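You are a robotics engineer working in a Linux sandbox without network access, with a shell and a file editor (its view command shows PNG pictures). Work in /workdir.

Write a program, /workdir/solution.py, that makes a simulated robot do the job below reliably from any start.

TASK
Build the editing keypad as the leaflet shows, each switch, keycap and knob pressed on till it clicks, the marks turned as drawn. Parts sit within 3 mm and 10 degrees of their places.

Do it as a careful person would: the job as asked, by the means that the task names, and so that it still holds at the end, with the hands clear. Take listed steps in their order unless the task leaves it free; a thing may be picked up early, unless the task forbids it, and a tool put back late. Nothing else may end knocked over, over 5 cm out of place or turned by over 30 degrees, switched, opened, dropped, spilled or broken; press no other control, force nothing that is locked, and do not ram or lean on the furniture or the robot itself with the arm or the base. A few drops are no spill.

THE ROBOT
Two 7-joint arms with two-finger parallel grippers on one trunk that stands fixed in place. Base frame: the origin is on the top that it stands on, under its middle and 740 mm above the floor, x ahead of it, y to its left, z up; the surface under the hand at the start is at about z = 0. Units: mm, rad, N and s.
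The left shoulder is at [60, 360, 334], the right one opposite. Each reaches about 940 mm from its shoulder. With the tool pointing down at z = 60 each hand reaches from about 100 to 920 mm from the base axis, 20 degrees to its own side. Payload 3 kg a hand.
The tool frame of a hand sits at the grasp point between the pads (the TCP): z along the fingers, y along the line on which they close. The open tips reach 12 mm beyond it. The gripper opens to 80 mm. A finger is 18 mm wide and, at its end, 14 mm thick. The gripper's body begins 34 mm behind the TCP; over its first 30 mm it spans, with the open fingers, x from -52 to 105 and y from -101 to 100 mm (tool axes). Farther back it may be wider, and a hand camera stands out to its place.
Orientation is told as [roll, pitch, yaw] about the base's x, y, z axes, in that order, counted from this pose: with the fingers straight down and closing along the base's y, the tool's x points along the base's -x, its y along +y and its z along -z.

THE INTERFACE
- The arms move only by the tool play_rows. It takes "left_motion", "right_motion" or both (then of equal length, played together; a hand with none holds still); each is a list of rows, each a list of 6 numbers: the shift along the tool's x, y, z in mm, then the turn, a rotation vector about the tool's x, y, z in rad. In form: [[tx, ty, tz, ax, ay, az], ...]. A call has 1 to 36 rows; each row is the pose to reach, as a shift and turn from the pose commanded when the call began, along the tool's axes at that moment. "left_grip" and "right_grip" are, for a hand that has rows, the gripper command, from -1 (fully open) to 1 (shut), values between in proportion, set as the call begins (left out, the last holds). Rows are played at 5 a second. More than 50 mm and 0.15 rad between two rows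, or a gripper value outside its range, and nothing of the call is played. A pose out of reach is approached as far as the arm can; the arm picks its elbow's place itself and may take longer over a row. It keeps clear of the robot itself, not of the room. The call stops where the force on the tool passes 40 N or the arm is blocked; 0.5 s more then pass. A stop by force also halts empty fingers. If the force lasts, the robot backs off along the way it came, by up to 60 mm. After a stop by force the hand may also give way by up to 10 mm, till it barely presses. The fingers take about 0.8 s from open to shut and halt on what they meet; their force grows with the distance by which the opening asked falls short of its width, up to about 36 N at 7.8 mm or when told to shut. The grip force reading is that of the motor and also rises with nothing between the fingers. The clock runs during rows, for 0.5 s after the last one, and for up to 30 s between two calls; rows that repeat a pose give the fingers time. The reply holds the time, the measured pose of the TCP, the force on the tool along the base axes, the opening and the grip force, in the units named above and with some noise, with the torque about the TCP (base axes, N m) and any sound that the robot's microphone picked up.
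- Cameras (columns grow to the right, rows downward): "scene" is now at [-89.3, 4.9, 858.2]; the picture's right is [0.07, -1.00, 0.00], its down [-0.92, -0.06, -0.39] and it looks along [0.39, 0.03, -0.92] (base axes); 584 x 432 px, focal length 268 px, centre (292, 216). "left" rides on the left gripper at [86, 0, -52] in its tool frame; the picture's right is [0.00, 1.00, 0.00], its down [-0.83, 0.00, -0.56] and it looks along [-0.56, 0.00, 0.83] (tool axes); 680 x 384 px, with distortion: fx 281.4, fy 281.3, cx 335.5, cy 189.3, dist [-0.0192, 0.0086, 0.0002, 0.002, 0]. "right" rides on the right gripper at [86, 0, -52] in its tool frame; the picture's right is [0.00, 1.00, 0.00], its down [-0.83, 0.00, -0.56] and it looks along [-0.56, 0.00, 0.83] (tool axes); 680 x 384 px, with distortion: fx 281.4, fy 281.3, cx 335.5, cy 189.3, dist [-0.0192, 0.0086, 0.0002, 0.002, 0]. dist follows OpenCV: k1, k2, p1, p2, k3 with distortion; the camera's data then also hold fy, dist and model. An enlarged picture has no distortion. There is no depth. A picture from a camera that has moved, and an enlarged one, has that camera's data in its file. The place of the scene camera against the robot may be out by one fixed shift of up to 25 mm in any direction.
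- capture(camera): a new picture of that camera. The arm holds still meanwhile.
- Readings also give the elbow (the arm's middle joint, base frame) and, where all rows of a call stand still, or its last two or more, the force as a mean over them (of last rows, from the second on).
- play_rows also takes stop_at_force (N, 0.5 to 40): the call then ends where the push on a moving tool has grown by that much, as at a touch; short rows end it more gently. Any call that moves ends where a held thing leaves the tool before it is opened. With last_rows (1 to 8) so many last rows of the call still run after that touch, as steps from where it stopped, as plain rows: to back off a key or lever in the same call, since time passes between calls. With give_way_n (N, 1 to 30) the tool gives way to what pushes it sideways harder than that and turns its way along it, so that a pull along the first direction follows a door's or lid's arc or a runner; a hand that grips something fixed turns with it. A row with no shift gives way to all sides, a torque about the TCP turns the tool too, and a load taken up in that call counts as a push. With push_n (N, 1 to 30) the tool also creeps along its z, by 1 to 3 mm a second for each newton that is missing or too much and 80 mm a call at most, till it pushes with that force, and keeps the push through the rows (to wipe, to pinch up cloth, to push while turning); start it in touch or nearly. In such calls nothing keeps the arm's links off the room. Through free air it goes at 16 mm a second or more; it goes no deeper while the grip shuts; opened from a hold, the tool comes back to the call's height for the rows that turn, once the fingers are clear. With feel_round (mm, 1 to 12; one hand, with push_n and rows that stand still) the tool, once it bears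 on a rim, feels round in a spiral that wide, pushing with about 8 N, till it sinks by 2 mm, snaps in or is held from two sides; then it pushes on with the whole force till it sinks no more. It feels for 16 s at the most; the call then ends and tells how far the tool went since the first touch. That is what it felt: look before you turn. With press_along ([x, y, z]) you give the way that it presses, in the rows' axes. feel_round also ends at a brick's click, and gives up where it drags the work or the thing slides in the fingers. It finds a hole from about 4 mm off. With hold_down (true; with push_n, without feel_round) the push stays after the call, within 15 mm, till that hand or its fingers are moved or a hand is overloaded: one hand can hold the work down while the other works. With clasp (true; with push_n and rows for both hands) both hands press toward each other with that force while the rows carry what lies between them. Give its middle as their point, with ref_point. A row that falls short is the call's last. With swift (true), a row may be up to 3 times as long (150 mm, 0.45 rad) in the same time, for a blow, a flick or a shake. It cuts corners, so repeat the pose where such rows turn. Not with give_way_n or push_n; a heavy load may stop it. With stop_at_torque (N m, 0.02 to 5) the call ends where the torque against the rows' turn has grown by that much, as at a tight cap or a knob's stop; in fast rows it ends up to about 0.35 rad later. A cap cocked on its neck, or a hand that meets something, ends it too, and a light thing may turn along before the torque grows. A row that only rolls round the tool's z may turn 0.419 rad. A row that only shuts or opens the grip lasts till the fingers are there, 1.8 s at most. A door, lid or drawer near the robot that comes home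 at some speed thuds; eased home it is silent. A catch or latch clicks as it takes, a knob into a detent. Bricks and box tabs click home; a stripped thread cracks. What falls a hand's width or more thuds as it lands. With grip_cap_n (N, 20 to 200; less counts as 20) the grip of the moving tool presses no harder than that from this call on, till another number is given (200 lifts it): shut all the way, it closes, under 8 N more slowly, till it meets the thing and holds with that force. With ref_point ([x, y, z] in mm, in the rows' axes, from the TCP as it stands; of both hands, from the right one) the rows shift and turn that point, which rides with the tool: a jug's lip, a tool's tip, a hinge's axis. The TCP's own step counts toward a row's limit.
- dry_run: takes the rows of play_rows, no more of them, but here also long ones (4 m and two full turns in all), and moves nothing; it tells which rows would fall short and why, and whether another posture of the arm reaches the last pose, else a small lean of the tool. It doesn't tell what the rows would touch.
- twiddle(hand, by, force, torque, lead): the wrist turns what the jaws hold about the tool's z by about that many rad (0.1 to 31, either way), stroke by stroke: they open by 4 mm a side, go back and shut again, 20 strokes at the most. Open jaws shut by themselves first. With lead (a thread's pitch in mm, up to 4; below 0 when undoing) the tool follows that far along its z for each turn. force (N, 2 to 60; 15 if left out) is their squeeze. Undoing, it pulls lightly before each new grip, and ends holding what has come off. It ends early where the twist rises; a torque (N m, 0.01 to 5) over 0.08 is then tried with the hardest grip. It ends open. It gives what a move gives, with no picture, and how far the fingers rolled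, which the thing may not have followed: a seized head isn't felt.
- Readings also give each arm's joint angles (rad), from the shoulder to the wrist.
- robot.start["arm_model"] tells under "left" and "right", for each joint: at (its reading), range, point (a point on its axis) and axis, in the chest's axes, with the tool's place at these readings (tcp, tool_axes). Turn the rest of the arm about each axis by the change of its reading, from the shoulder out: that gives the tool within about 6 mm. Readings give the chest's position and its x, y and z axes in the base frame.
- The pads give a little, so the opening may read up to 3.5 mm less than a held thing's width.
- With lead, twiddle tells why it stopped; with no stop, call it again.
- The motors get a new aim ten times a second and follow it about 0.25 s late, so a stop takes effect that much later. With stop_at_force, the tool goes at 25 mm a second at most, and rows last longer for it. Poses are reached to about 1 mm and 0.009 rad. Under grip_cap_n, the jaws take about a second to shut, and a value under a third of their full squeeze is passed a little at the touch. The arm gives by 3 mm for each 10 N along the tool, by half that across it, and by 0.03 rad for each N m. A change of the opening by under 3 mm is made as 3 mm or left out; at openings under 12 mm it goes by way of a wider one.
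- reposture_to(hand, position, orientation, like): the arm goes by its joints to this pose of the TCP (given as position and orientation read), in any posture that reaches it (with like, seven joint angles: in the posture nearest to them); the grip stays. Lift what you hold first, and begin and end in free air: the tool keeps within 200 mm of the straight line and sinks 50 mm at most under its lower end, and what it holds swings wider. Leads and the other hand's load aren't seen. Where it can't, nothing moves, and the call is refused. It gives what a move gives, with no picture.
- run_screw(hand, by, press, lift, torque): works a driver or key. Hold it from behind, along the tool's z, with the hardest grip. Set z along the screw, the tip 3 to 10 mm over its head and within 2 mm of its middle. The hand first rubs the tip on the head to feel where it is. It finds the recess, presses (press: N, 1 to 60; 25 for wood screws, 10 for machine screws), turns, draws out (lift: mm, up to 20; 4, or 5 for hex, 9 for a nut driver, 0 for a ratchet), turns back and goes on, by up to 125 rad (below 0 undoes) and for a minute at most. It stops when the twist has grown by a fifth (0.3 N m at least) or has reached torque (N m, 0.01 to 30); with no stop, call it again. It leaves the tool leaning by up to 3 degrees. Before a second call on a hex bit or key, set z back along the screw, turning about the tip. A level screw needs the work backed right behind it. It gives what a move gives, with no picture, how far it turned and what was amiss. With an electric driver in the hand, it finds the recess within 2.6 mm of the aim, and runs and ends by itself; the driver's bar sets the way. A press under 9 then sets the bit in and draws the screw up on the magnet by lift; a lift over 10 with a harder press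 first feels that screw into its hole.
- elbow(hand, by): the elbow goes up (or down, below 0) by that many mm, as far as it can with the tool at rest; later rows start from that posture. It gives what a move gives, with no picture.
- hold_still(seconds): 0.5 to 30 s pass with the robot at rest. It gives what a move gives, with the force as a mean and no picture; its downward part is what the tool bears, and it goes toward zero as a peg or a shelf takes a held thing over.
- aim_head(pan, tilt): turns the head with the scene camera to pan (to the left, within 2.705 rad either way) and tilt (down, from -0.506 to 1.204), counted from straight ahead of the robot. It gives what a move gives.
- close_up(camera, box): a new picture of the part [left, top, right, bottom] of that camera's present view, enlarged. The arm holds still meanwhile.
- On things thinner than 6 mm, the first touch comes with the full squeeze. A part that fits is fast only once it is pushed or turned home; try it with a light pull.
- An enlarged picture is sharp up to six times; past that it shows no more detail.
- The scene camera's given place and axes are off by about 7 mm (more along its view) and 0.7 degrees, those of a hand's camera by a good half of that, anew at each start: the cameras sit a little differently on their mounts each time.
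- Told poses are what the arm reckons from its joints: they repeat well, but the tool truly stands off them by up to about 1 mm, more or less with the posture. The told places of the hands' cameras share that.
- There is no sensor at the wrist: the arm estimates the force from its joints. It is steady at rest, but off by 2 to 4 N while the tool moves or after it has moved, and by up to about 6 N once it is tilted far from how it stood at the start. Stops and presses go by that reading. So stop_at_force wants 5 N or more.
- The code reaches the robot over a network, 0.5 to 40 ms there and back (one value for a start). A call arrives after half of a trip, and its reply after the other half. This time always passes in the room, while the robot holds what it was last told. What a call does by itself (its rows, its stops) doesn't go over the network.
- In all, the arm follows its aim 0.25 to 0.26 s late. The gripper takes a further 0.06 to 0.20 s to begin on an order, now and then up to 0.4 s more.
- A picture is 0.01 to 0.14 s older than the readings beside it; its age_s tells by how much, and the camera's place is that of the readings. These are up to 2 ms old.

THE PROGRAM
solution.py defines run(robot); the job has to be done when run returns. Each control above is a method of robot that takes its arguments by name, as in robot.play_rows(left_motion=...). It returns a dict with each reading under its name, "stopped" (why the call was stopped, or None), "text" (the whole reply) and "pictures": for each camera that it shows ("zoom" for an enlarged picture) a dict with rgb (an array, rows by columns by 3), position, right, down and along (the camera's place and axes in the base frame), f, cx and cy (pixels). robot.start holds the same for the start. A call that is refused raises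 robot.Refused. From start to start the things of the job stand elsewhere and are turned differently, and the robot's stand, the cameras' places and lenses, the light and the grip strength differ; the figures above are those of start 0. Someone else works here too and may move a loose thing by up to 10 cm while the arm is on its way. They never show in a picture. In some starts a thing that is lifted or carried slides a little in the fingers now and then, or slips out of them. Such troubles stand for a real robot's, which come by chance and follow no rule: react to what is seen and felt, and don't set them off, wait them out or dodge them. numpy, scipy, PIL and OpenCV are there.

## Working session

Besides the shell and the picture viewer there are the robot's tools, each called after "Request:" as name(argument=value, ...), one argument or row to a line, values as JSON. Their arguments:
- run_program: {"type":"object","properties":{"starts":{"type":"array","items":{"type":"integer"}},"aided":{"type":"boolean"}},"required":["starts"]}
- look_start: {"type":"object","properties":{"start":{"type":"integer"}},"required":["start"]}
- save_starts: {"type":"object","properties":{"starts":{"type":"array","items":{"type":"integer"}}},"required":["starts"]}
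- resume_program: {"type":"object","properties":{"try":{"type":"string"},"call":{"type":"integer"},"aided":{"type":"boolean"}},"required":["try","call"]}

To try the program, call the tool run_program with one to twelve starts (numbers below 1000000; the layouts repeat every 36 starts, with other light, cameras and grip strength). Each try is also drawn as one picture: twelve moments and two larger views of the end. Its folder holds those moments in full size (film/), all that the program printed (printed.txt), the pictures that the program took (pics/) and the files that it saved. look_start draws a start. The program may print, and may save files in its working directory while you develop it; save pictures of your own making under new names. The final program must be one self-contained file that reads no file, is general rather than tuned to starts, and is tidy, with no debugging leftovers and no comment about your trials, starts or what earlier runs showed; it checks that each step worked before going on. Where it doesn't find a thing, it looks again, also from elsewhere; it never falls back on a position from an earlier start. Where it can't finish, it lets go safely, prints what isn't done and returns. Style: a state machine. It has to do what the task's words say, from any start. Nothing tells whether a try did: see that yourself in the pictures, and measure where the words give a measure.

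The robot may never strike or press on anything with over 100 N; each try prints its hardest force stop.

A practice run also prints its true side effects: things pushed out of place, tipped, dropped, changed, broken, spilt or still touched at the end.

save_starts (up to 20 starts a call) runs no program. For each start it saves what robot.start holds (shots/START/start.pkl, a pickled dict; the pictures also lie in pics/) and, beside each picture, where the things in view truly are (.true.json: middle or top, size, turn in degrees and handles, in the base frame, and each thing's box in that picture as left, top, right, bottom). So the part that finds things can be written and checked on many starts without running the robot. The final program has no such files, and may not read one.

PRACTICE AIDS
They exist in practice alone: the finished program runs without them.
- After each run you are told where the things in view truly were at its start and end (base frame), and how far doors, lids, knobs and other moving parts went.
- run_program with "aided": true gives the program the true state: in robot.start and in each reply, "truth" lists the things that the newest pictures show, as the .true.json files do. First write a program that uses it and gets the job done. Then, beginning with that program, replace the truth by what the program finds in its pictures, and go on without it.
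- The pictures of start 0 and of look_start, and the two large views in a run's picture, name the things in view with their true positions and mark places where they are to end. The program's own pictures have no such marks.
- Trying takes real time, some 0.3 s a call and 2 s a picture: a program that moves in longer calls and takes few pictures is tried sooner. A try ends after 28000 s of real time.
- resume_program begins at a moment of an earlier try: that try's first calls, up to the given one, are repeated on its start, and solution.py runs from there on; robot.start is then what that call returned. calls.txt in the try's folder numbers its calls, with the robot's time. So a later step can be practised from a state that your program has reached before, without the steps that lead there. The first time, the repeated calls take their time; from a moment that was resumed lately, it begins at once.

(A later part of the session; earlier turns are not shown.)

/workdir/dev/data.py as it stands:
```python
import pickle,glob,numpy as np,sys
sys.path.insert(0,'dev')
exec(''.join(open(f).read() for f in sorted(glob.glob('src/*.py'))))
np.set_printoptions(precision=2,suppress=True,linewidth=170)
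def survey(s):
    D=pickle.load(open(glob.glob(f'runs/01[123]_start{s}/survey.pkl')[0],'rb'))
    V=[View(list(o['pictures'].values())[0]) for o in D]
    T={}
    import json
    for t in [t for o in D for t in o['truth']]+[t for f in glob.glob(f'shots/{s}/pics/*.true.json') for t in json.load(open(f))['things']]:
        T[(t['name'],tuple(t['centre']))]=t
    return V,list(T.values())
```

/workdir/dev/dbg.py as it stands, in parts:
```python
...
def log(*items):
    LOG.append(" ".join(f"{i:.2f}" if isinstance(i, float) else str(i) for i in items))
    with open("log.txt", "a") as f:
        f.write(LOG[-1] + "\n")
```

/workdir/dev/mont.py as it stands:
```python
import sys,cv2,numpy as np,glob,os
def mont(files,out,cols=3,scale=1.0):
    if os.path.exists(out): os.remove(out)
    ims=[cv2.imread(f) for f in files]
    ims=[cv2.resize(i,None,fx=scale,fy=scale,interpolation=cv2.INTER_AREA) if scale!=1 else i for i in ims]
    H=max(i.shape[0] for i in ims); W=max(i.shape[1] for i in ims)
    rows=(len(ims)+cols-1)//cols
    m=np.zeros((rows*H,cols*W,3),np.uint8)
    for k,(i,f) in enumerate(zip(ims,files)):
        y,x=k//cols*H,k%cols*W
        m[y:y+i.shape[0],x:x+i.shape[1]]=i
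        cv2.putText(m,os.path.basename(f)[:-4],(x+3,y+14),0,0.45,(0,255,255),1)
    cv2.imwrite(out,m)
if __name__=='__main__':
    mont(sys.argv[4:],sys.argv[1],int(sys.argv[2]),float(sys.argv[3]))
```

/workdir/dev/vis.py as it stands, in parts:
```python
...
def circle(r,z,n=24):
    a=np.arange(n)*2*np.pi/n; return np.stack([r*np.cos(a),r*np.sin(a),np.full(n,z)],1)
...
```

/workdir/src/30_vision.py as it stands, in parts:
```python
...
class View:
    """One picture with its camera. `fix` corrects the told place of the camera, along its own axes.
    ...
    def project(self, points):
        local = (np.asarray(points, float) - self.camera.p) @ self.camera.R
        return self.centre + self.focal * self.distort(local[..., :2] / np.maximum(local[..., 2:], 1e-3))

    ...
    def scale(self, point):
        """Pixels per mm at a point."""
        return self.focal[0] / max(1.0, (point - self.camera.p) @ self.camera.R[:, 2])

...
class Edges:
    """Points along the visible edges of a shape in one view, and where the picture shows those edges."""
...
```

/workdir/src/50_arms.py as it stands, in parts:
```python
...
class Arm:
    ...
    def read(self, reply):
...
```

Request:
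run_program(
  starts=[0,2],
)

```text
start 0: the program ran to its end; ended at 1529 s after 1933 calls; force stops 9, the hardest at 40 N; side effects: none; picture: runs/017_start0/film.png
truly, at the start (base frame, mm): keypad case middle [335.0, 165.0, 19.0], turned -165.0 degrees; green keycap middle [151.0, -242.0, 5.0], turned -49.0 degrees; red keycap middle [329.0, 53.0, 5.0], turned 46.0 degrees; orange keycap middle [167.0, -96.0, 5.0], turned 144.0 degrees; knurled knob middle [382.0, 362.0, 9.0], turned -111.0 degrees; knurled knob middle [232.0, -184.0, 9.0], turned 130.0 degrees; leaflet middle [601.0, 106.0, 133.0], turned -92.0 degrees
truly, at the end (base frame, mm): keypad case middle [321.0, 167.0, 19.0], turned -166.0 degrees; key switch middle [323.0, 145.0, 27.0], turned 14.0 degrees; white keycap middle [395.0, 163.0, 36.0], turned -166.0 degrees; green keycap middle [371.0, 157.0, 36.0], turned -166.0 degrees; yellow keycap middle [347.0, 151.0, 36.0], turned 14.0 degrees; black keycap middle [323.0, 145.0, 36.0], turned 103.0 degrees; purple keycap middle [330.0, 19.0, 5.0], turned 168.0 degrees; key switch middle [298.0, 139.0, 27.0], turned 14.0 degrees; red keycap middle [385.0, 206.0, 36.0], turned 13.0 degrees; key switch middle [371.0, 157.0, 27.0], turned 103.0 degrees; blue keycap middle [361.0, 200.0, 36.0], turned 104.0 degrees; pink keycap middle [336.0, 194.0, 36.0], turned -167.0 degrees; key switch middle [395.0, 163.0, 27.0], turned 14.0 degrees; orange keycap middle [312.0, 188.0, 36.0], turned -166.0 degrees; knurled knob middle [250.0, 173.0, 35.0], turned -118.0 degrees; knurled knob middle [260.0, 130.0, 35.0], turned 131.0 degrees
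SLID switch 7 [ 1.01 -0.42  0.  ] 0.010282504145855253 0.4818936877076412
SLID switch 7 [ 1.05 -0.48 -0.  ] 0.00783014105395077 0.48455270751994567
SLID switch 7 [ 1.25 -0.6   0.  ] 0.007161641995619772 0.48284273865669214
SLID switch 7 [ 0.6  -0.98  0.  ] 0.0045264472171911395 0.49149959903769047
SLID switch 7 [ 1.43 -0.29 -0.  ] 0.010273075664998117 0.49745141764893275
SLID switch 7 [0.7  0.05 0.  ] 0.0027502716392407596 0.49357619125060986
SLID switch 7 [ 1.62 -0.37 -0.01] 0.009051548168734862 0.4774863928748144
SLID switch 7 [ 0.21  0.01 -0.  ] 0.003368727722062029 0.4783222591362126
SLID white keycap [-2.57 -0.17 -0.  ] 0.016117347075143423 0.7720588235294117
MISHAP stopped in row 2 (left hand): the held thing left the tool; the commanded pose is now the measured one 0.0 [391.   49.1  57.3]
SLID purple keycap [-1.65 -0.6  -0.01] 0.005584283885891394 0.7573529411764706
MISHAP stopped in row 2 (left hand): the held thing left the tool; the commanded pose is now the measured one 0.0 [320.   40.   60.5]
MISHAP stopped in row 2 (left hand): the held thing left the tool; the commanded pose is now the measured one 0.0 [320.1  40.4  68.1]
MISHAP None 16.9 [ 181.2 -150.6   65. ]
MISHAP None 17.1 [370.2 -11.4  68.6]
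MISHAP None 17.1 [370.6 -11.3  68.6]
Not done: purple keycap

start 2: the program ran to its end; ended at 3148 s after 4315 calls; force stops 6, the hardest at 40 N; side effects: none; picture: runs/017_start2/film.png
truly, at the start (base frame, mm): keypad case middle [329.0, 152.0, 19.0], turned 86.0 degrees; green keycap middle [416.0, 15.0, 5.0], turned 45.0 degrees; key switch middle [408.0, 308.0, 8.0], turned -119.0 degrees; red keycap middle [461.0, 26.0, 5.0], turned -65.0 degrees; pink keycap middle [135.0, 41.0, 5.0], turned -161.0 degrees; orange keycap middle [159.0, -63.0, 5.0], turned -70.0 degrees; knurled knob middle [280.0, 306.0, 9.0], turned -56.0 degrees; knurled knob middle [209.0, -170.0, 9.0], turned 169.0 degrees; leaflet middle [606.0, 179.0, 133.0], turned -90.0 degrees
truly, at the end (base frame, mm): keypad case middle [320.0, 154.0, 19.0], turned 85.0 degrees; key switch middle [299.0, 159.0, 27.0], turned 175.0 degrees; white keycap middle [293.0, 85.0, 36.0], turned 85.0 degrees; key switch middle [301.0, 184.0, 27.0], turned 174.0 degrees; green keycap middle [295.0, 109.0, 36.0], turned 85.0 degrees; key switch middle [297.0, 134.0, 27.0], turned -95.0 degrees; yellow keycap middle [297.0, 134.0, 36.0], turned -95.0 degrees; key switch middle [295.0, 109.0, 27.0], turned 86.0 degrees; black keycap middle [299.0, 159.0, 36.0], turned 176.0 degrees; key switch middle [341.0, 131.0, 27.0], turned -5.0 degrees; purple keycap middle [301.0, 184.0, 36.0], turned 84.0 degrees; key switch middle [293.0, 85.0, 27.0], turned -95.0 degrees; blue keycap middle [147.0, 280.0, 5.0], turned 129.0 degrees; pink keycap middle [135.0, 41.0, 5.0], turned -161.0 degrees; orange keycap middle [348.0, 156.0, 29.0], turned -134.0 degrees; knurled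 knob middle [200.0, 168.0, 9.0], turned 8.0 degrees
MISHAP stopped in row 3 (left hand): the held thing left the tool; the commanded pose is now the measured one 0.0 [273.2 119.   68.1]
SLID red keycap [2.94 0.35 0.  ] 0.012572077665344746 0.29006410256410253
SLID orange keycap [ 1.88 -0.83 -0.  ] 0.015378657923901261 0.25
MISHAP stopped in row 2 (right hand): the held thing left the tool; the commanded pose is now the measured one 0.0 [200.4 158.3  55.4]
SLID purple keycap [1.74 0.5  0.01] 0.028276734901217064 0.65
```

```bash
cd /workdir; ls runs/017_start0 runs/017_start2; wc -l runs/017_start*/log.txt; head -90 runs/017_start0/log.txt | cut -c1-260
```

```text
runs/017_start0:
calls.txt
film
film.png
log.txt
pics
printed.txt
solution.py

runs/017_start2:
calls.txt
film
film.png
log.txt
pics
printed.txt
solution.py
  1272 runs/017_start0/log.txt
  2655 runs/017_start2/log.txt
  3927 total
clear_view 0.00
find_case 7.30
    case [332.74 166.05   0.21] -165.33 [ 0.04  0.29 -0.33] [-10.59  17.72   0.21]
    case [334.33 161.97   0.21] -165.44 [-0.11 -0.03 -0.11] [ 1.59 -4.08 -0.  ]
    case [333.23 165.82   1.26] -165.08 [0.03 0.12 0.36] [-1.1   3.85  1.05]
    case [332.76 165.51  -0.82] -165.50 [ 0.14  0.21 -0.43] [-0.47 -0.31 -2.08]
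    case [336.67 168.14  -0.12] -165.49 [0.35 0.28 0.02] [3.91 2.63 0.7 ]
    case [339.02 164.27  -0.2 ] -165.37 [ 0.24 -0.25  0.12] [ 2.35 -3.88 -0.08]
    fix left 6 [0.37 2.46 1.34] [-0.1   0.11  0.22] [335.87 164.78   0.36] -165.50 0.02
    scene [-12.43   4.36  -0.66] [-0.14 -0.21 -0.23] False leaflet [507.61 114.54   0.  ] -2.24
survey 31.50
    parts [('green', 150, -238), ('orang', 166, -93), ('pink ', 172, 45), ('switc', 111, 42), ('white', 190, 116), ('switc', 105, 128), ('knob', 230, -181), ('red k', 329, 53), ('black', 380, -89), ('blue ', 291, -78), ('yello', 360, -43), ('purpl', 258, -14),
choose 43.00
  JOB left switch [394.9  63.3  20.3   0.1   0. ] -> switch 1 [410.6  162.41  39.46   0.25   0.  ] 1
approach 51.80
    seen [ 0.69 -0.04 -0.  ] -2.77 0.87
take 53.50
    two views [-0.16 -0.28  0.24] 0.59
    creep [ 0.15  0.45 -0.04] [-0.11  0.11  0.14]
    gripped [ 0.15 -0.46 20.26] 13.10
carry 58.90
aim 61.20
    held [-0.17  0.18 -0.  ] [ 0.5  -0.05 -0.75] 0.92 free [-0.66  0.19  0.46] [-0.01 -0.28 20.26]
    case [335.76 164.98   0.44] -165.64 [-0.04 -0.02 -0.14] [-0.11  0.2   0.08]
    creep [0.17 0.67 0.08] [-0.    0.11  0.36]
press 65.30
   . left 67.30 stopped in row 7 (left hand): the force on the tool changed by as much as was asked; the commanded pose now lies on the row's line, as far along as the tool got None [410.8 163.   41. ] [-0.4  1.   1.6] 13.10
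    touch 3.72 False [0.41 0.29]
   . left 69.30 stopped in row 7 (left hand): the force on the tool changed by as much as was asked; the commanded pose now lies on the row's line, as far along as the tool got snap [410.7 163.3  39.6] [-0.1  1.2  2.4] 13.10
    push 5.12 True [-0.1  1.2  2.4]
let_go 69.30
    after [-0.35 -0.54 -0.  ] 0.01 0.83
choose 71.40
  JOB left switch [372.93 289.43  20.3    0.58   0.  ] -> switch 2 [386.26 156.23  39.54   0.25   0.  ] 1
approach 71.40
    seen [-1.27  0.35 -0.  ] -0.02 0.86
take 72.90
    two views [-0.25 -0.13  0.45] 0.86
    creep [ 0.02 -0.22 -0.35] [ 0.   -0.17  0.26]
    gripped [-0.08  0.2  19.95] 13.10
carry 78.30
aim 80.60
    held [ 0.32 -0.5  -0.  ] [-0.06  0.    0.37] 0.92 free [ 0.13 -0.51  0.16] [ 0.23 -0.31 19.95]
    case [335.77 165.23   0.53] -165.45 [-0.02 -0.04  0.19] [0.   0.26 0.1 ]
    creep [-0.98  0.71 -0.13] [-0.11  0.11 -0.11]
press 84.70
   . left 86.10 stopped in row 4 (left hand): the force on the tool changed by as much as was asked; the commanded pose now lies on the row's line, as far along as the tool got None [386.1 157.   43.1] [1.2 1.3 1.4] 13.10
    touch 1.43 False [-0.33 -0.02]
   . left 92.00 stopped in row 3 (left hand): it sank and bears again, or is held from two sides; the commanded pose is now the measured one snap [389.6 156.1  39. ] [-1.2  2.9  0.4] 13.10
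    feel 5.53 True [-1.2  2.9  0.4] [ 3.17 -0.92]
let_go 92.00
    after [-2.55  1.61  0.  ] -1.15 0.83
choose 94.10
      x left [232.21 273.94  20.3    0.54   0.  ] 1 row 2, 3 (row 2: joint 4 at its end (1 is at the shoulder); short by 52.0 mm and 0.07 rad; another posture of the arm reaches the last pose)
      x left [232.21 273.94  20.3    0.54   0.  ] 3 row 4, 5 (row 4: joint 4 at its end (1 is at the shoulder); short by 58.0 mm and 0.0 rad; another posture of the arm reaches the last pose)
  JOB left switch [412.8  302.61  20.3    6.06   0.  ] -> switch 3 [362.1  150.37  39.63   0.25   0.  ] 1
approach 94.10
    seen [-1.31  0.06  0.  ] 0.74 0.89
take 95.90
    two views [-0.07  0.04  0.13] 0.64
    creep [0.07 0.02 0.07] [-0.11  0.12 -0.53]
    gripped [ 0.04 -0.05 20.37] 13.10
carry 101.40
aim 104.10
    held [-0.23 -0.32 -0.  ] [0.21 0.22 0.11] 0.91 free [-0.21 -0.34 -0.  ] [-0.19 -0.37 20.37]
    case [338.74 164.45   0.47] -165.73 [ 0.02 -0.07 -0.28] [ 2.97 -0.79 -0.06]
    creep [ 0.33 -0.89 -0.17] [-0.17 -0.11 -0.37]
press 108.20
   . left 109.70 stopped in row 5 (left hand): the force on the tool changed by as much as was asked; the commanded pose now lies on the row's line, as far along as the tool got None [364.9 148.9  43.5] [0.6 0.6 3. ] 13.10
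    touch 1.37 False [ 0.21 -0.86]
   . left 112.10 stopped in row 3 (left hand): it sank and bears again, or is held from two sides; the commanded pose is now the measured one snap [364.4 149.4  39.6] [-1.7  1.5  2. ] 13.10
    feel 5.27 True [-1.7  1.5  2. ] [-0.29 -0.36]
let_go 112.10
    after [ 0.69  0.04 -0.  ] -0.08 0.83
choose 114.20
      x left [232.21 273.94  20.3    0.54   0.  ] 1 row 2, 3 (row 2: joint 4 at its end (1 is at the shoulder); short by 52.0 mm and 0.087 rad; another posture of the arm reaches the last pose)
      x left [232.21 273.94  20.3    0.54   0.  ] 3 row 4, 5 (row 4: joint 4 at its end (1 is at the shoulder); short by 57.0 mm and 0.0 rad; another posture of the arm reaches the last pose)
      x left [105.88 128.26  20.3    0.6    0.  ] 1 row 2, 3 (row 2: joint 1, 4 at its end (1 is at the shoulder); short by 76.0 mm and 0.087 rad; another posture of the arm reaches the last pose)
      x left [105.88 128.26  20.3    0.6    0.  ] 3 row 4, 5 (row 4: joint 1, 4 at its end (1 is at the shoulder); short by 72.0 mm and 0.0 rad; another posture of the arm reaches the last pose)
  JOB left switch [264.73  43.69  20.3    5.92   0.  ] -> switch 4 [340.77 143.29  39.57   0.25   0.  ] 1
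approach 114.20
    seen [ 1.   -0.78 -0.  ] -0.26 0.89
take 116.20
    two views [ 0.77 -0.35 -1.2 ] 0.74
    creep [-0.58 -0.08 -0.3 ] [ 0.   -0.11  0.36]
    gripped [-0.5   0.28 20.  ] 13.10
carry 122.00
aim 124.90
    held [ 1.32 -0.57 -0.  ] [-0.43 -0.22 -0.33] 0.55 free [ 1.63 -0.57 -0.31] [ 0.82 -0.28 20.  ]
    case [338.15 163.96   0.48] -166.06 [-0.01 -0.07 -0.33] [-0.59 -0.49  0.01]
```

View /workdir/runs/017_start0/film.png

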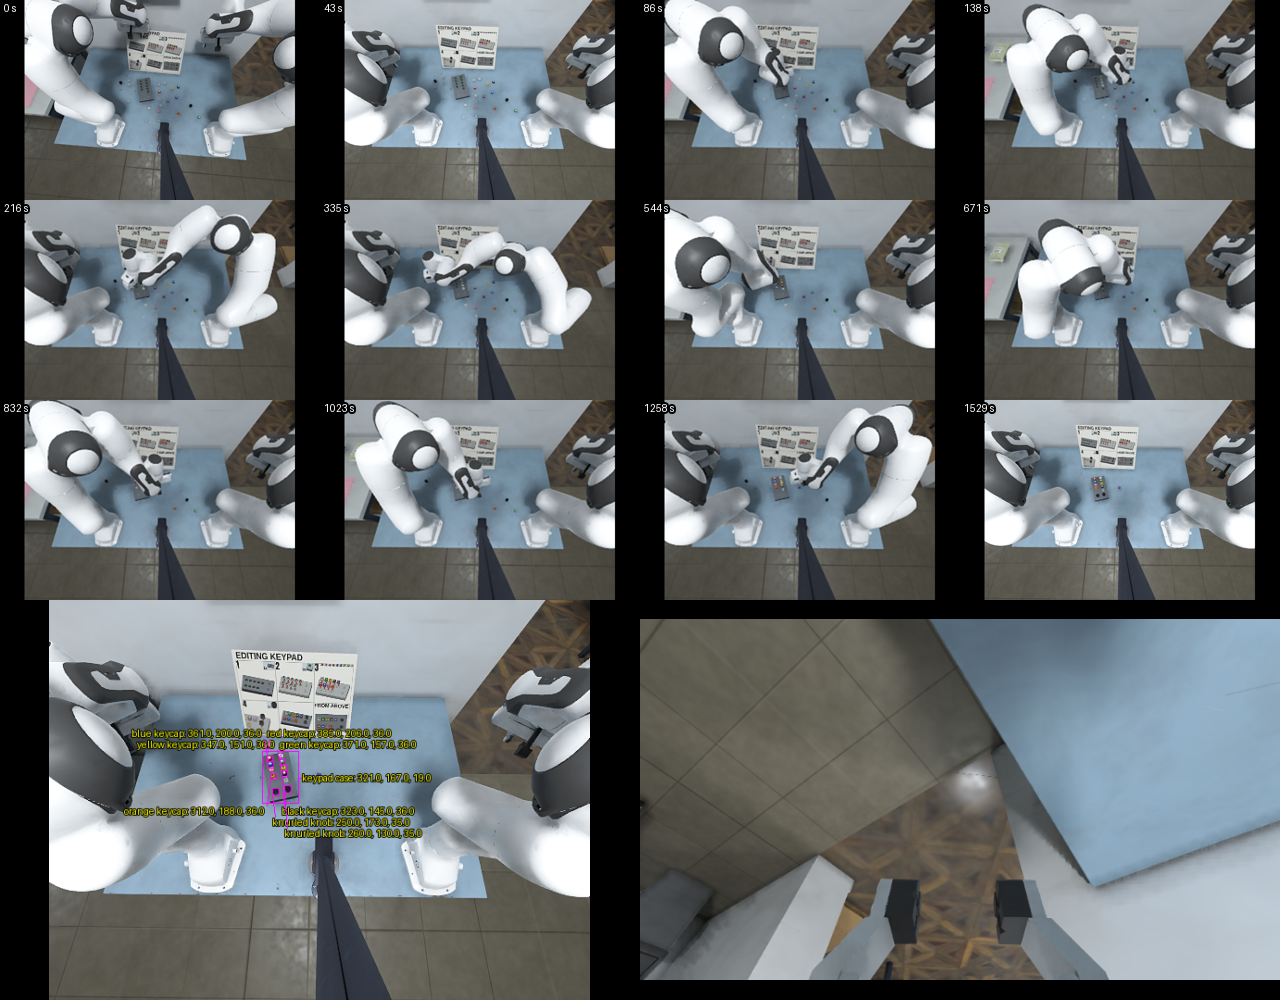

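```bash
cd /workdir; cat > dev/brief.py <<'E'
import sys,re
# one line per job
txt=open(sys.argv[1]+'/log.txt').read().split('\n')
line='';t=0;nx=0
def num(s): return re.findall(r'-?\d+\.?\d*',s)
for l in txt:
    w=l.split()
    if not w: continue
    if not l.startswith(' '):
        t=w[1]
        if w[0] not in('choose','approach','take','carry','aim','press','let_go','set_down'): line+=' <'+w[0]+'>'
        continue
    if w[0]=='x': nx+=1
    elif w[0]=='JOB':
        print(line); m=re.match(r'\s*JOB (\w)\w* (\w+)[^[]*\[(.*?)\] -> (.*?) \[',l); a=[float(v) for v in m[3].split()]
        line=f"{float(t):.0f} x{nx} {m[1]} {m[2][:4]}({a[0]:.0f},{a[1]:.0f},{a[4]:.1f})>{m[4].replace('switch ','s').replace(' keycap','')}"; nx=0
    elif w[0]=='two': n=num(l); line+=f' tv{float(n[2]):.1f}/{n[3]}'
    elif w[0]=='gripped': line+=' w'+w[-1][:-1]
    elif w[0]=='held': n=num(l); line+=f' h{float(n[0]):.1f}/{n[6]}'
    elif w[0]=='creep': n=num(l); cr=f'{float(n[0]):.1f},{float(n[1]):.1f}'
    elif w[0]=='touch': line+=f' c({cr}) T{w[1]}{"*" if w[2]=="True" else ""}'
    elif w[0] in('push','feel'): line+=f' {w[0][0].upper()}{w[1]}{"*" if w[2]=="True" else ""}'
    elif w[0]=='after': n=num(l); line+=f' a({float(n[0]):.1f},{float(n[1]):.1f})'
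    elif w[0]=='not': line+=' GONE'
    elif w[0]=='.' and ('40 N' in l or 'passed' in l or 'block' in l or 'overload' in l): line+=' !!'
print(line)
E
python dev/brief.py runs/017_start0 | cut -c1-170; grep "^   \. " runs/017_start0/log.txt | sed 's/row [0-9]*//; s/^   . [a-z]* [0-9.]* //' | cut -c1-130 | sed 's/\[.*//' | sort | uniq -c
```

```text
 <clear_view> <find_case> <survey>
43 x0 l swit(395,63,0.0)>s1 tv0.2/0.59 w13.1 h-0.2/0.92 c(0.2,0.7) T3.72 P5.12* a(-0.3,-0.5)
71 x0 l swit(373,289,0.0)>s2 tv0.5/0.86 w13.1 h0.3/0.92 c(-1.0,0.7) T1.43 F5.53* a(-2.5,1.6)
94 x2 l swit(413,303,0.0)>s3 tv0.1/0.64 w13.1 h-0.2/0.91 c(0.3,-0.9) T1.37 F5.27* a(0.7,0.0)
114 x4 l swit(265,44,0.0)>s4 tv-1.2/0.74 w13.1 h1.3/0.55 c(0.2,-0.2) T5.58 P6.68* !! a(1.5,-1.1)
134 x4 l swit(408,19,0.0)>s5 tv-1.5/0.71 w13.1 h1.4/0.55 c(-0.5,0.7) T5.83 P6.93* !! a(-0.2,-0.3)
154 x4 l swit(219,36,0.0)>s6 tv0.4/0.43 <back_off>
160 x0 l swit(220,35,0.0)>s6 tv0.6/0.86 w3.0 <back_off>
169 x0 l swit(219,35,0.0)>s6 tv0.1/0.86 w13.1 h-0.4/0.92 c(0.0,-0.3) T4.13 P5.53* a(-0.1,-0.2)
189 x14 r swit(232,274,0.0)>s7
219 x0 r swit(106,128,0.0)>s7 tv-0.8/0.88 w13.1 h1.0/0.48 <put_aside>
240 x0 r swit(369,301,0.0)>s7 tv-0.3/0.56 w13.1 h1.1/0.48 <put_aside>
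256 x0 r swit(369,300,0.0)>s7 tv-0.8/0.86 w13.1 h1.2/0.48 <put_aside>
272 x0 r swit(370,301,0.0)>s7 tv-1.5/0.85 w13.1 h0.6/0.49 <put_aside>
289 x0 r swit(370,301,0.0)>s7 tv-0.4/0.87 w13.1 h1.4/0.50 <put_aside>
306 x0 r swit(370,301,0.0)>s7 tv-0.1/0.86 w13.1 h0.7/0.49 <put_aside>
322 x0 r swit(369,300,0.0)>s7 tv-0.5/0.86 w13.1 h1.6/0.48 <put_aside>
339 x0 r swit(369,300,0.0)>s7 tv-0.4/0.91 w13.1 h0.2/0.48 <put_aside>
355 x0 r swit(369,301,0.0)>s7 tv-0.6/0.88 w13.1 h1.2/0.56 c(0.0,-0.1) T4.30 !! P5.40* a(0.5,0.3)
374 x0 r swit(231,274,0.0)>s8 tv-0.5/0.88 w13.1 h0.7/0.60 c(0.2,0.1) T3.57 P4.87* a(0.4,0.1)
397 x0 l swit(112,43,-0.3)>None w14.4
432 x0 l swit(221,-71,0.0)>s9 tv0.2/0.83 w13.1 h-0.3/0.91 c(0.3,-0.3) T0.72 F5.12* a(0.9,-0.3)
453 x0 l yell(360,-43,0.0)>yellow tv1.2/0.86 !! w0.0 <back_off>
463 x0 l yell(362,-43,0.0)>yellow tv1.6/0.99 w17.1 h0.5/0.93 c(-0.7,0.0) T0.45 F1.65* a(0.8,0.7)
487 x0 l blac(382,-91,0.0)>black tv-0.1/0.82 w17.1 h-1.0/0.76 c(0.2,0.5) T0.42 F4.52* a(0.4,-0.6)
509 x0 l red(329,54,0.0)>red tv0.8/0.97 w17.1 h-0.6/0.83 c(0.1,-0.3) T0.56 F2.76* a(1.4,0.0)
529 x0 l pink(173,46,0.0)>pink tv1.5/0.94 w17.1 h-0.4/1.00 <put_aside>
551 x2 l whit(191,117,0.0)>white tv1.3/0.94 w16.9 h0.3/0.99 <put_aside>
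574 x0 l whit(390,55,0.0)>white tv1.5/0.98 w17.1 h-0.4/1.00 <put_aside>
591 x0 l whit(388,50,0.0)>white tv1.2/0.97 w17.1 h-1.0/0.98 <put_aside>
608 x0 l whit(388,50,0.0)>white tv0.9/0.89 w17.1 h-0.7/0.97 <put_aside>
625 x0 l whit(389,50,0.0)>white tv0.8/0.97 w17.1 h-1.2/0.76 <put_aside>
642 x0 l whit(389,50,0.0)>white tv1.4/0.96 w17.1 h-2.6/0.77 <put_aside>
658 x0 l whit(390,50,0.0)>white tv0.8/0.84 w17.1 h-0.9/0.75 <put_aside>
675 x0 l whit(390,49,0.0)>white tv1.5/0.97 w15.8 <mishap>
684 x0 l whit(391,50,0.0)>white tv1.3/0.78 w16.9 h1.1/0.99 c(0.1,0.3) T1.37 F2.57* a(0.9,0.2)
714 x0 l pink(320,289,0.0)>pink tv0.9/0.92 w17.1 h-0.3/0.96 c(0.3,-0.6) T1.24 F3.24* a(0.1,0.6)
741 x0 l blue(291,-78,0.0)>blue tv1.6/0.94 !! w0.0 <back_off>
755 x0 l blue(292,-79,0.0)>blue tv0.9/0.87 w17.1 h0.3/0.77 c(0.1,-0.2) T1.24 F2.94* a(2.1,-0.1)
777 x0 l purp(258,-15,0.0)>purple tv0.8/0.96 w17.1 h-0.3/0.99 <put_aside>
798 x0 l purp(321,40,0.0)>purple tv0.9/0.95 w17.1 h-0.2/0.91 <put_aside>
815 x0 l purp(321,39,0.0)>purple tv1.4/0.95 !! w0.0 <back_off>
824 x0 l purp(320,39,0.0)>purple tv1.0/0.95 !! w0.0 <back_off>
832 x0 l purp(320,40,0.0)>purple tv1.2/0.90 !! w0.0 <back_off>
840 x0 l purp(318,36,0.0)>purple tv0.7/0.94 w17.1 h-0.3/0.77 <put_aside>
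857 x0 l purp(320,40,0.0)>purple tv0.9/0.92 w17.1 h-1.6/0.76 <put_aside>
874 x0 l purp(321,40,0.0)>purple tv1.4/0.95 !! w0.0 <back_off>
882 x0 l purp(320,39,0.0)>purple tv0.7/0.85 w17.1 h0.0/0.76 <put_aside>
898 x0 l purp(319,40,0.0)>purple tv0.9/0.95 w16.9 h-0.4/0.87 <put_aside>
915 x0 l purp(321,39,0.0)>purple tv0.6/0.90 w17.1 h0.5/0.77 <put_aside>
932 x0 l purp(321,39,0.0)>purple tv0.7/0.93 w17.1 h0.1/0.77 <put_aside>
950 x0 l purp(320,39,0.0)>purple tv-0.1/0.84 w17.1 h-0.6/0.77 <put_aside>
967 x0 l purp(319,40,0.0)>purple tv1.2/0.93 w16.9 h-0.1/0.98 <put_aside>
984 x0 l purp(321,40,0.0)>purple tv1.6/0.97 w17.1 h0.6/0.99 <put_aside>
1001 x0 l purp(321,40,0.0)>purple tv1.2/0.95 w16.9 <mishap>
1010 x0 l purp(321,40,0.0)>purple tv0.9/0.92 w17.1 h0.1/0.99 <put_aside>
1027 x0 l purp(320,40,0.0)>purple tv0.4/0.81 w17.1 h-0.1/0.77 <put_aside>
1044 x0 l purp(320,40,0.0)>purple tv1.1/0.95 w17.1 h-0.3/0.91 <put_aside>
1062 x0 l purp(320,40,0.0)>purple tv1.2/0.95 w17.1 h0.0/0.99 <put_aside>
1078 x0 l purp(321,40,0.0)>purple tv1.7/0.97 w16.5 <mishap>
1087 x0 l oran(167,-94,0.0)>orange tv1.9/0.99 !! w0.0 <back_off>
1097 x0 l oran(167,-95,0.0)>orange tv1.7/1.00 w17.1 h0.1/1.00 c(-0.3,0.8) T-1.87 F2.23* a(0.5,-0.6)
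1118 x4 r gree(155,-235,0.8)>None w16.7
1143 x1 r gree(181,-151,0.0)>green tv0.8/0.87 w17.1 <mishap> <put_aside>
1161 x6 l gree(182,-150,0.0)>green tv1.4/0.92 w17.1 h0.4/1.00 <put_aside>
1196 x0 l gree(381,50,0.0)>green
1197 x8 r gree(382,51,0.0)>None tv0.1/0.90 w17.1
1234 x0 r gree(371,-11,0.0)>green tv-0.2/0.81 w17.1 <mishap> <put_aside>
1249 x4 r gree(371,-10,0.0)>green tv-0.5/0.67 w17.1 <mishap> <put_aside>
1269 x4 r gree(371,-11,0.0)>green tv-0.7/0.78 w17.1 h-0.4/0.75 <put_aside>
1295 x0 r gree(381,51,0.0)>green tv0.2/0.81 w17.1 h-1.1/0.77 <put_aside>
1312 x0 r gree(379,51,0.0)>green tv0.7/0.92 w17.1 h-0.2/0.99 <put_aside>
1329 x0 r gree(379,50,0.0)>green tv0.9/0.91 w17.1 h-0.7/0.96 <put_aside>
1346 x0 r gree(379,50,0.0)>green tv-0.2/0.81 w17.1 h-1.1/0.77 <put_aside>
1363 x0 r gree(379,50,0.0)>green
1364 x0 r gree(381,50,0.0)>green tv0.3/0.96 w17.1 h0.0/0.78 <put_aside>
1386 x0 r gree(381,50,0.0)>green tv0.1/0.33 <back_off>
1391 x0 r gree(380,50,0.0)>green tv1.1/0.96 w17.1 h0.2/1.00 <put_aside>
1408 x0 r gree(381,50,0.0)>green tv0.2/0.94 w17.1 h-0.4/0.77 <put_aside>
1425 x0 r gree(380,50,0.0)>green tv0.4/0.90 w17.1 h-0.0/0.77 c(0.4,0.9) T1.58 F3.38* a(0.9,-1.8) <search>
1449 x0 r knob(384,362,0.0)>knob 1 GONE
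1451 x0 r knob(231,-182,0.0)>knob 1 tv-0.4/0.80 w21.1 h-0.3/0.98 c(0.1,-0.3) T1.35 F13.75* a(3.3,0.5)
1477 x0 l knob(382,432,0.0)>knob 2 tv-0.4/0.21 <back_off>
1497 x0 l knob(380,432,0.0)>knob 2 GONE
1498 x0 l knob(382,432,0.0)>knob 2 tv0.4/0.83 w21.1 h0.3/1.00 c(-0.0,-0.1) T10.55 P11.75* a(1.4,0.2) <finish>
      4 None snap 
     10 stopped in  (left hand): it sank and bears again, or is held from two sides; the commanded pose is now the measured one snap 
     36 stopped in  (left hand): the force on the tool changed by as much as was asked; the commanded pose now lies on the row's line, as 
      9 stopped in  (left hand): the force on the tool passed its limit at 40 N (the readings are from after the stop); the commanded pose
      2 stopped in  (left hand): the held thing left the tool; the commanded pose is now the measured one None 
      1 stopped in  (left hand): the held thing left the tool; the commanded pose is now the measured one thud 
      2 stopped in  (right hand): it sank and bears again, or is held from two sides; the commanded pose is now the measured one snap 
      7 stopped in  (right hand): the force on the tool changed by as much as was asked; the commanded pose now lies on the row's line, as
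```

```bash
cd /workdir; grep -n -A22 "^choose 529" runs/017_start0/log.txt | cut -c1-200; grep -A12 "^choose 453" runs/017_start0/log.txt | cut -c1-300; grep -A16 "^choose 114" runs/017_start0/log.txt | tail -3 | cut -c1-100;  grep -A12 "^press 12[89]" runs/017_start0/log.txt | cut -c1-330 | head -8; ls runs/017_start0/pics | wc -l; sed -n 40,75p runs/017_start0/calls.txt | cut -c1-100 | tr '\n' ';'; cat runs/017_start0/pics/$(ls runs/017_start0/pics | grep zoom.json | sed -n 40p)
```

```text
choose 453.40
  JOB left yellow keycap [360.44 -43.04  14.5    3.87   0.  ] -> yellow keycap [361.15 149.07  44.99  -2.9    0.  ] 1
approach 453.40
    seen [ 0.59 -0.8   0.  ] 0.03 0.86
take 455.50
    two views [0.89 0.46 1.21] 0.86
    creep [-0.2  -0.08  0.19] [-0.23 -0.11  0.15]
   . left 461.00 stopped in row 2 (left hand): the force on the tool passed its limit at 40 N (the readings are from after the stop); the commanded pose is now the measured one None [361.9 -44.1  22.6] [ 2.  -0.1  5.3] 0.00
    gripped [ 0.21  0.07 14.69] 0.00
back_off 461.00
choose 463.30
  JOB left yellow keycap [361.92 -43.37  15.71   3.88   0.  ] -> yellow keycap [361.15 149.07  44.99  -2.9    0.  ] 1
approach 463.30
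put_aside 1154.40
set_down 1156.30
   . right 1159.00 stopped in row 4 (right hand): the force on the tool changed by as much as was as
press 128.90
   . left 131.00 stopped in row 8 (left hand): the force on the tool changed by as much as was asked; the commanded pose now lies on the row's line, as far along as the tool got None [340.7 143.5  38.9] [-0.4  1.8  3.9] 13.10
    touch 5.58 False [-0.06  0.23]
   . left 132.80 None snap [341.  143.3  37.8] [-2.9  4.5 20.7] 13.10
    push 6.68 True [-2.9  4.5 20.7]
let_go 132.80
   . left 133.60 stopped in row 2 (left hand): the force on the tool passed its limit at 40 N (the readings are from after the stop); the commanded pose is now the measured one None [340.9 142.7  36.4] [ 3.6 -1.8 18.1] 23.20
    after [ 1.51 -1.06 -0.  ] -0.22 0.83
774
40 47.7 s close_up;41 48.0 s close_up;42 48.5 s close_up;43 51.8 s reposture_to;44 51.9 s dry_run;45 51.9 s dry_run;46 53.5 s play_rows;47 53.5 s close_up;48 53.7 s dry_run;49 55.0 s play_rows;50 55.1 s close_up;51 56.1 s play_rows;52 56.8 s play_rows;53 57.5 s play_rows;54 58.9 s play_rows;55 59.8 s play_rows;56 59.9 s dry_run;57 61.2 s play_rows;58 61.2 s close_up;59 61.3 s capture;60 62.3 s play_rows;61 63.0 s play_rows;62 63.8 s play_rows;63 64.5 s play_rows;64 65.3 s play_rows;65 67.3 s play_rows;66 69.3 s play_rows;67 70.4 s play_rows;68 71.4 s play_rows;69 71.4 s close_up;70 71.5 s dry_run;71 71.6 s dry_run;72 72.9 s play_rows;73 72.9 s close_up;74 73.1 s dry_run;75 74.5 s play_rows;{"position": [233.8, 21.7, 79.7], "right": [-0.225, 0.9743, -0.0026], "down": [0.8029, 0.1869, 0.5661], "along": [0.5521, 0.1253, -0.8244], "f": 1279.1, "cx": 336.1, "cy": -144.0, "age_s": 0.124}
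```

```bash
cd /workdir; python dev/brief.py runs/017_start2 | cut -c1-150 | awk 'NR<=45'; grep "fix\|scene" runs/017_start*/log.txt
```

```text
 <clear_view> <find_case> <survey>
41 x0 l swit(226,64,0.0)>s1 tv-0.2/0.68 w13.1 h-0.1/0.92 c(-0.2,0.7) T2.37 P5.67* a(0.8,1.0)
70 x4 l swit(361,318,0.0)>s2 tv-0.8/0.44 <back_off>
75 x4 l swit(360,318,0.0)>s2 tv-0.1/0.66 w13.1 h-0.2/0.99 c(0.2,0.1) T2.35 P5.65* a(0.1,0.6)
94 x4 l swit(407,309,0.0)>s3 tv-1.3/0.84 w13.1 h-0.7/0.90 c(-0.1,-0.1) T1.67 P2.07 F7.27* a(0.0,1.2)
116 x4 l swit(367,278,0.0)>s4 tv-0.5/0.85 w13.1 h-0.5/0.91 c(-0.1,0.3) T2.22 P5.72* a(0.6,1.4)
136 x4 l swit(324,435,0.0)>s5 tv0.1/0.90 w13.1 h-0.1/0.98 c(0.4,0.3) T4.34 P5.54* a(0.0,0.6)
157 x0 l swit(201,160,0.0)>s6 tv-0.3/0.82 w13.1 <mishap>
175 x0 l swit(210,149,0.0)>s6 tv-0.7/0.91 w13.1 h-0.8/0.90 c(0.0,-0.2) T1.78 P2.28 F6.98* a(-0.2,1.4)
206 x4 l swit(352,531,0.0)>s7 tv0.6/0.92 w3.0 <back_off>
223 x4 l swit(352,531,0.0)>s7 GONE
234 x6 r swit(231,243,0.0)>s7 tv0.1/0.85 w3.0 <back_off>
274 x0 r swit(230,243,0.0)>s7 tv0.2/0.88 w13.1 h0.6/0.93 c(-0.1,-0.1) T0.81 F5.31* a(-0.8,-0.2)
310 x5 l swit(221,326,-0.5)>None w14.5
346 x0 l swit(180,140,0.0)>s8 tv0.4/0.87 !! w3.0 <back_off>
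361 x0 l swit(180,140,0.0)>s8 tv-0.8/0.88 w13.1 h-0.8/0.91 c(-0.4,0.2) T1.57 F6.47* a(-0.2,1.6) <search>
390 x2 l gree(417,15,0.0)>green tv1.2/0.96 w17.0 h0.1/0.99 c(0.6,-0.5) T1.57 F3.07* a(-1.5,-0.3)
421 x2 l blac(348,-143,0.0)>black tv1.1/0.90 !! w0.0 <back_off>
431 x2 l blac(348,-143,0.0)>black tv0.7/0.90 w17.0 h-0.1/0.76 c(0.6,0.6) T3.43* a(-0.6,0.4)
447 x2 l whit(258,-171,0.0)>white tv1.4/0.53 w17.0 h-0.6/0.72 c(0.2,-0.6) T2.03 P3.63* a(-0.7,0.2)
473 x2 l red(462,26,0.0)>red tv1.2/0.97 w15.9 h2.9/0.29 <put_aside>
493 x2 l red(331,-10,0.0)>red tv1.7/0.98 !! w0.0 <back_off>
501 x2 l red(332,-8,0.0)>red tv1.3/0.86 w17.0 h0.1/0.94 c(-0.0,-0.4) T0.85 F2.75* a(0.9,2.3)
525 x2 l oran(160,-62,0.0)>orange tv1.4/0.93 !! w0.0 <back_off>
534 x2 l oran(159,-62,0.0)>orange tv1.5/0.93 w16.3 h0.8/0.84 c(0.1,-0.2) T5.62 P9.52 !! F9.42 h0.8/0.84 c(0.0,0.2) T3.06 P3.06 F3.06 h1.9/0.25 <put_as
591 x4 l pink(136,42,0.0)>pink GONE
594 x2 r yell(171,199,0.0)>yellow tv1.7/0.97 !! w0.0 <back_off>
615 x0 r yell(172,199,0.0)>yellow tv1.7/0.97 w17.0 h0.2/0.94 <put_aside>
631 x0 r yell(202,163,0.0)>yellow tv0.2/0.89 w17.0 h0.2/0.77 <put_aside>
648 x0 r yell(201,160,0.0)>yellow tv0.5/0.86 w17.0 h0.5/0.78 <put_aside>
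664 x0 r yell(201,160,0.0)>yellow tv1.3/0.97 w17.0 <mishap>
672 x0 r yell(206,160,0.0)>yellow tv0.8/0.95 w17.0 h0.8/0.83 c(-0.0,-0.1) T1.27 F2.77* a(1.9,-0.1)
697 x10 l purp(235,112,-0.3)>None w16.8
723 x8 r purp(201,170,0.0)>None tv0.1/0.83 w17.0
757 x0 r purp(200,171,0.0)>purple tv0.8/0.79 w17.0 h1.7/0.65 <put_aside>
775 x0 r purp(200,170,0.0)>purple tv0.6/0.75 w17.0 h0.5/0.78 c(0.0,0.1) T1.39 F3.39* a(-0.7,-0.2) <search>
816 x0 r knob(281,306,0.0)>knob 1 tv0.3/0.87 w20.7 h1.0/0.80 <put_aside>
836 x0 r knob(199,171,0.0)>knob 1 tv0.6/0.90 w20.9 h0.5/0.79 <put_aside>
853 x0 r knob(201,171,0.0)>knob 1 tv0.1/0.80 w20.7 h0.4/0.98 <put_aside>
869 x0 r knob(201,170,0.0)>knob 1 tv0.4/0.92 w20.7 h0.3/1.00 <put_aside>
886 x0 r knob(200,170,0.0)>knob 1 tv0.3/0.79 w21.2 h0.1/1.00 <put_aside>
903 x0 r knob(201,170,0.0)>knob 1 tv-0.1/0.76 w21.2 h-0.0/1.00 <put_aside>
919 x0 r knob(200,170,0.0)>knob 1 tv0.2/0.77 w21.2 h0.1/1.00 <put_aside>
937 x0 r knob(201,171,0.0)>knob 1 tv-0.0/0.76 w21.2 h-0.1/1.00 <put_aside>
954 x0 r knob(199,170,0.0)>knob 1 tv0.3/0.80 w21.2 h0.0/1.00 <put_aside>
runs/017_start0/log.txt:    fix left 6 [0.37 2.46 1.34] [-0.1   0.11  0.22] [335.87 164.78   0.36] -165.50 0.02
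runs/017_start0/log.txt:    scene [-12.43   4.36  -0.66] [-0.14 -0.21 -0.23] False leaflet [507.61 114.54   0.  ] -2.24
runs/017_start0/log.txt:    fix right 6 [-0.81 -1.8  -4.71] [ 0.06  0.09 -0.03] [335.61 165.26  -0.08] -166.20 0.02
runs/017_start2/log.txt:    fix left 6 [ 0.06  1.36 -6.49] [-0.09 -0.19  0.21] [329.93 151.97   0.69] 85.73 0.01
runs/017_start2/log.txt:    scene [  8.64   8.57 -14.03] [-0.16  0.07 -0.23] False leaflet [513.06 182.22   0.  ] 0.47
runs/017_start2/log.txt:    fix right 6 [-0.39 -0.94  0.97] [-0.02  0.14 -0.24] [326.26 156.45   0.09] 84.02 0.01
```

```bash
cd /workdir; cat > dev/runs.py <<'E'
exec(open('/workdir/dev/data.py').read())
import json,re
def log(*a): pass
def pics(run,t0=0,t1=1e9):
    T={int(l.split()[0]):float(l.split()[1]) for l in open(f'runs/{run}/calls.txt') if l[0].isdigit()}
    out=[]
    for f in glob.glob(f'runs/{run}/pics/*.png'):
        n=int(f.split('/')[-1].split('_')[0])
        if n and t0<=T.get(n,T.get(n-1,-1))<=t1: out.append((n,f))
    return [f for n,f in sorted(out)]
def load(f,fix=np.zeros(6)):
    d=json.load(open(f[:-4]+'.json')); d['rgb']=cv2.imread(f)[...,::-1]
    return View(d,fix)
def fixes(run):
    F={}
    for l in open(f'runs/{run}/log.txt'):
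        if l.split()[:1]==['fix']:
            n=[float(v) for v in re.findall(r'-?\d+\.?\d*',l)]; F[l.split()[1]]=np.r_[n[1:4],np.radians(n[4:7])]
    return F
def overlay(view,shape,pose,crop=None,k=1):
    im=cv2.resize(view.image[...,::-1].astype(np.uint8),None,fx=k,fy=k,interpolation=cv2.INTER_CUBIC)
    e=Edges(view,shape,pose)
    for p,m in zip(view.project(pose(e.points)),e.marked):
        cv2.circle(im,tuple(np.round(((p+.5)*k-.5)*16).astype(int)),14,(0,255,0) if m else (0,0,255),-1,cv2.LINE_AA,4)
    if crop:
        c=(view.project(pose((0,0,6)))+.5)*k; h=crop*view.scale(pose.p)*k
        im=cv2.resize(cv2.getRectSubPix(im,(int(2*h),int(2*h)),tuple(map(float,c))),(400,400),interpolation=cv2.INTER_AREA)
    return im
def sheet(ims,cols,out='/tmp/m.png'):
    ims=list(ims)+[np.zeros_like(ims[0])]*(-len(ims)%cols)
    cv2.imwrite(out,np.vstack([np.hstack(ims[i:i+cols]) for i in range(0,len(ims),cols)]))
E
cat > /tmp/a.py <<'E'
exec(open('dev/runs.py').read())
r='017_start0'
print(pics(r,114,131)); print(pics(r,529,545))
E
python /tmp/a.py; grep -A22 "^choose 52[89]" runs/017_start0/log.txt | cut -c1-200 | head -16
```

```text
['runs/017_start0/pics/130_zoom.png', 'runs/017_start0/pics/131_left.png', 'runs/017_start0/pics/139_zoom.png', 'runs/017_start0/pics/143_zoom.png']
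['runs/017_start0/pics/663_zoom.png', 'runs/017_start0/pics/664_left.png', 'runs/017_start0/pics/671_zoom.png', 'runs/017_start0/pics/675_zoom.png']
choose 528.70
  JOB left pink keycap [172.54  45.55  14.5    3.42   0.  ] -> pink keycap [345.42 194.61  44.81  -2.9    0.  ] 1
approach 528.70
    seen [-0.22 -1.37  0.  ] 0.42 0.91
take 531.00
    two views [1.11 0.43 1.52] 0.94
    creep [ 0.13 -0.17 -0.12] [ 0.17 -0.11 -0.1 ]
    gripped [-0.08 -0.19 14.38] 17.10
carry 536.30
aim 539.30
    held [-0.38 -0.1   0.  ] [-0.12 -0.45 -0.09] 1.00 free [-0.49 -0.1   0.08] [-0.46 -0.3  14.38]
put_aside 539.30
      x left [320.  290.   14.5  -2.9   0. ] 1 row 2 (row 2: joint 7 at its end (1 is at the shoulder); short by 24.0 mm and 0.0 rad; another posture of the arm reaches the last pose)
set_down 543.60
   . left 548.30 stopped in row 13 (left hand): the force on the tool changed by as much as was asked; the commanded pose now lies on the row's line, as far along as the tool got None [319.9 289.7  16
    set down [319.77 289.88   1.72] [('pink keycap', array([319.71, 289.03,   0.  ]))]
```

```bash
cd /workdir; python - <<'E'
s=open('dev/runs.py').read()
s=s.replace("""    T={int(l.split()[0]):float(l.split()[1]) for l in open(f'runs/{run}/calls.txt') if l[0].isdigit()}
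    out=[]
    for f in glob.glob(f'runs/{run}/pics/*.png'):
        n=int(f.split('/')[-1].split('_')[0])
        if n and t0<=T.get(n,T.get(n-1,-1))<=t1: out.append((n,f))
    return [f for n,f in sorted(out)]""","""    T=[float(l.split()[1]) for l in open(f'runs/{run}/calls.txt') if l[0].isdigit() and l.split()[3] in('capture','close_up')]
    F=sorted((int(f.split('/')[-1].split('_')[0]),f) for f in glob.glob(f'runs/{run}/pics/*.png'))
    F=[f for n,f in F if n]
    return [f for t,f in zip(T,F) if t0<=t<=t1]""")
open('dev/runs.py','w').write(s)
E
grep -c "capture\|close_up" runs/017_start0/calls.txt; ls runs/017_start0/pics/*.png | wc -l; cat > /tmp/a.py <<'E'
exec(open('dev/runs.py').read())
r='017_start0'
print(pics(r,114,131)); print(pics(r,529,545)); print(pics(r,0,1e9)[-3:])
E
python /tmp/a.py
```

```text
384
387
['runs/017_start0/pics/143_zoom.png', 'runs/017_start0/pics/152_zoom.png', 'runs/017_start0/pics/155_zoom.png', 'runs/017_start0/pics/164_zoom.png', 'runs/017_start0/pics/165_left.png']
['runs/017_start0/pics/707_zoom.png', 'runs/017_start0/pics/710_zoom.png', 'runs/017_start0/pics/718_zoom.png', 'runs/017_start0/pics/719_left.png']
['runs/017_start0/pics/1985_zoom.png', 'runs/017_start0/pics/1986_left.png', 'runs/017_start0/pics/1996_zoom.png']
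```

```bash
cd /workdir; python dev/mont.py /tmp/m.png 3 0.8 runs/017_start0/pics/{152,155,164,707,710,718}_zoom.png runs/017_start0/pics/{165,719}_left.png runs/017_start0/pics/1986_left.png
```

```text
(no output)
```

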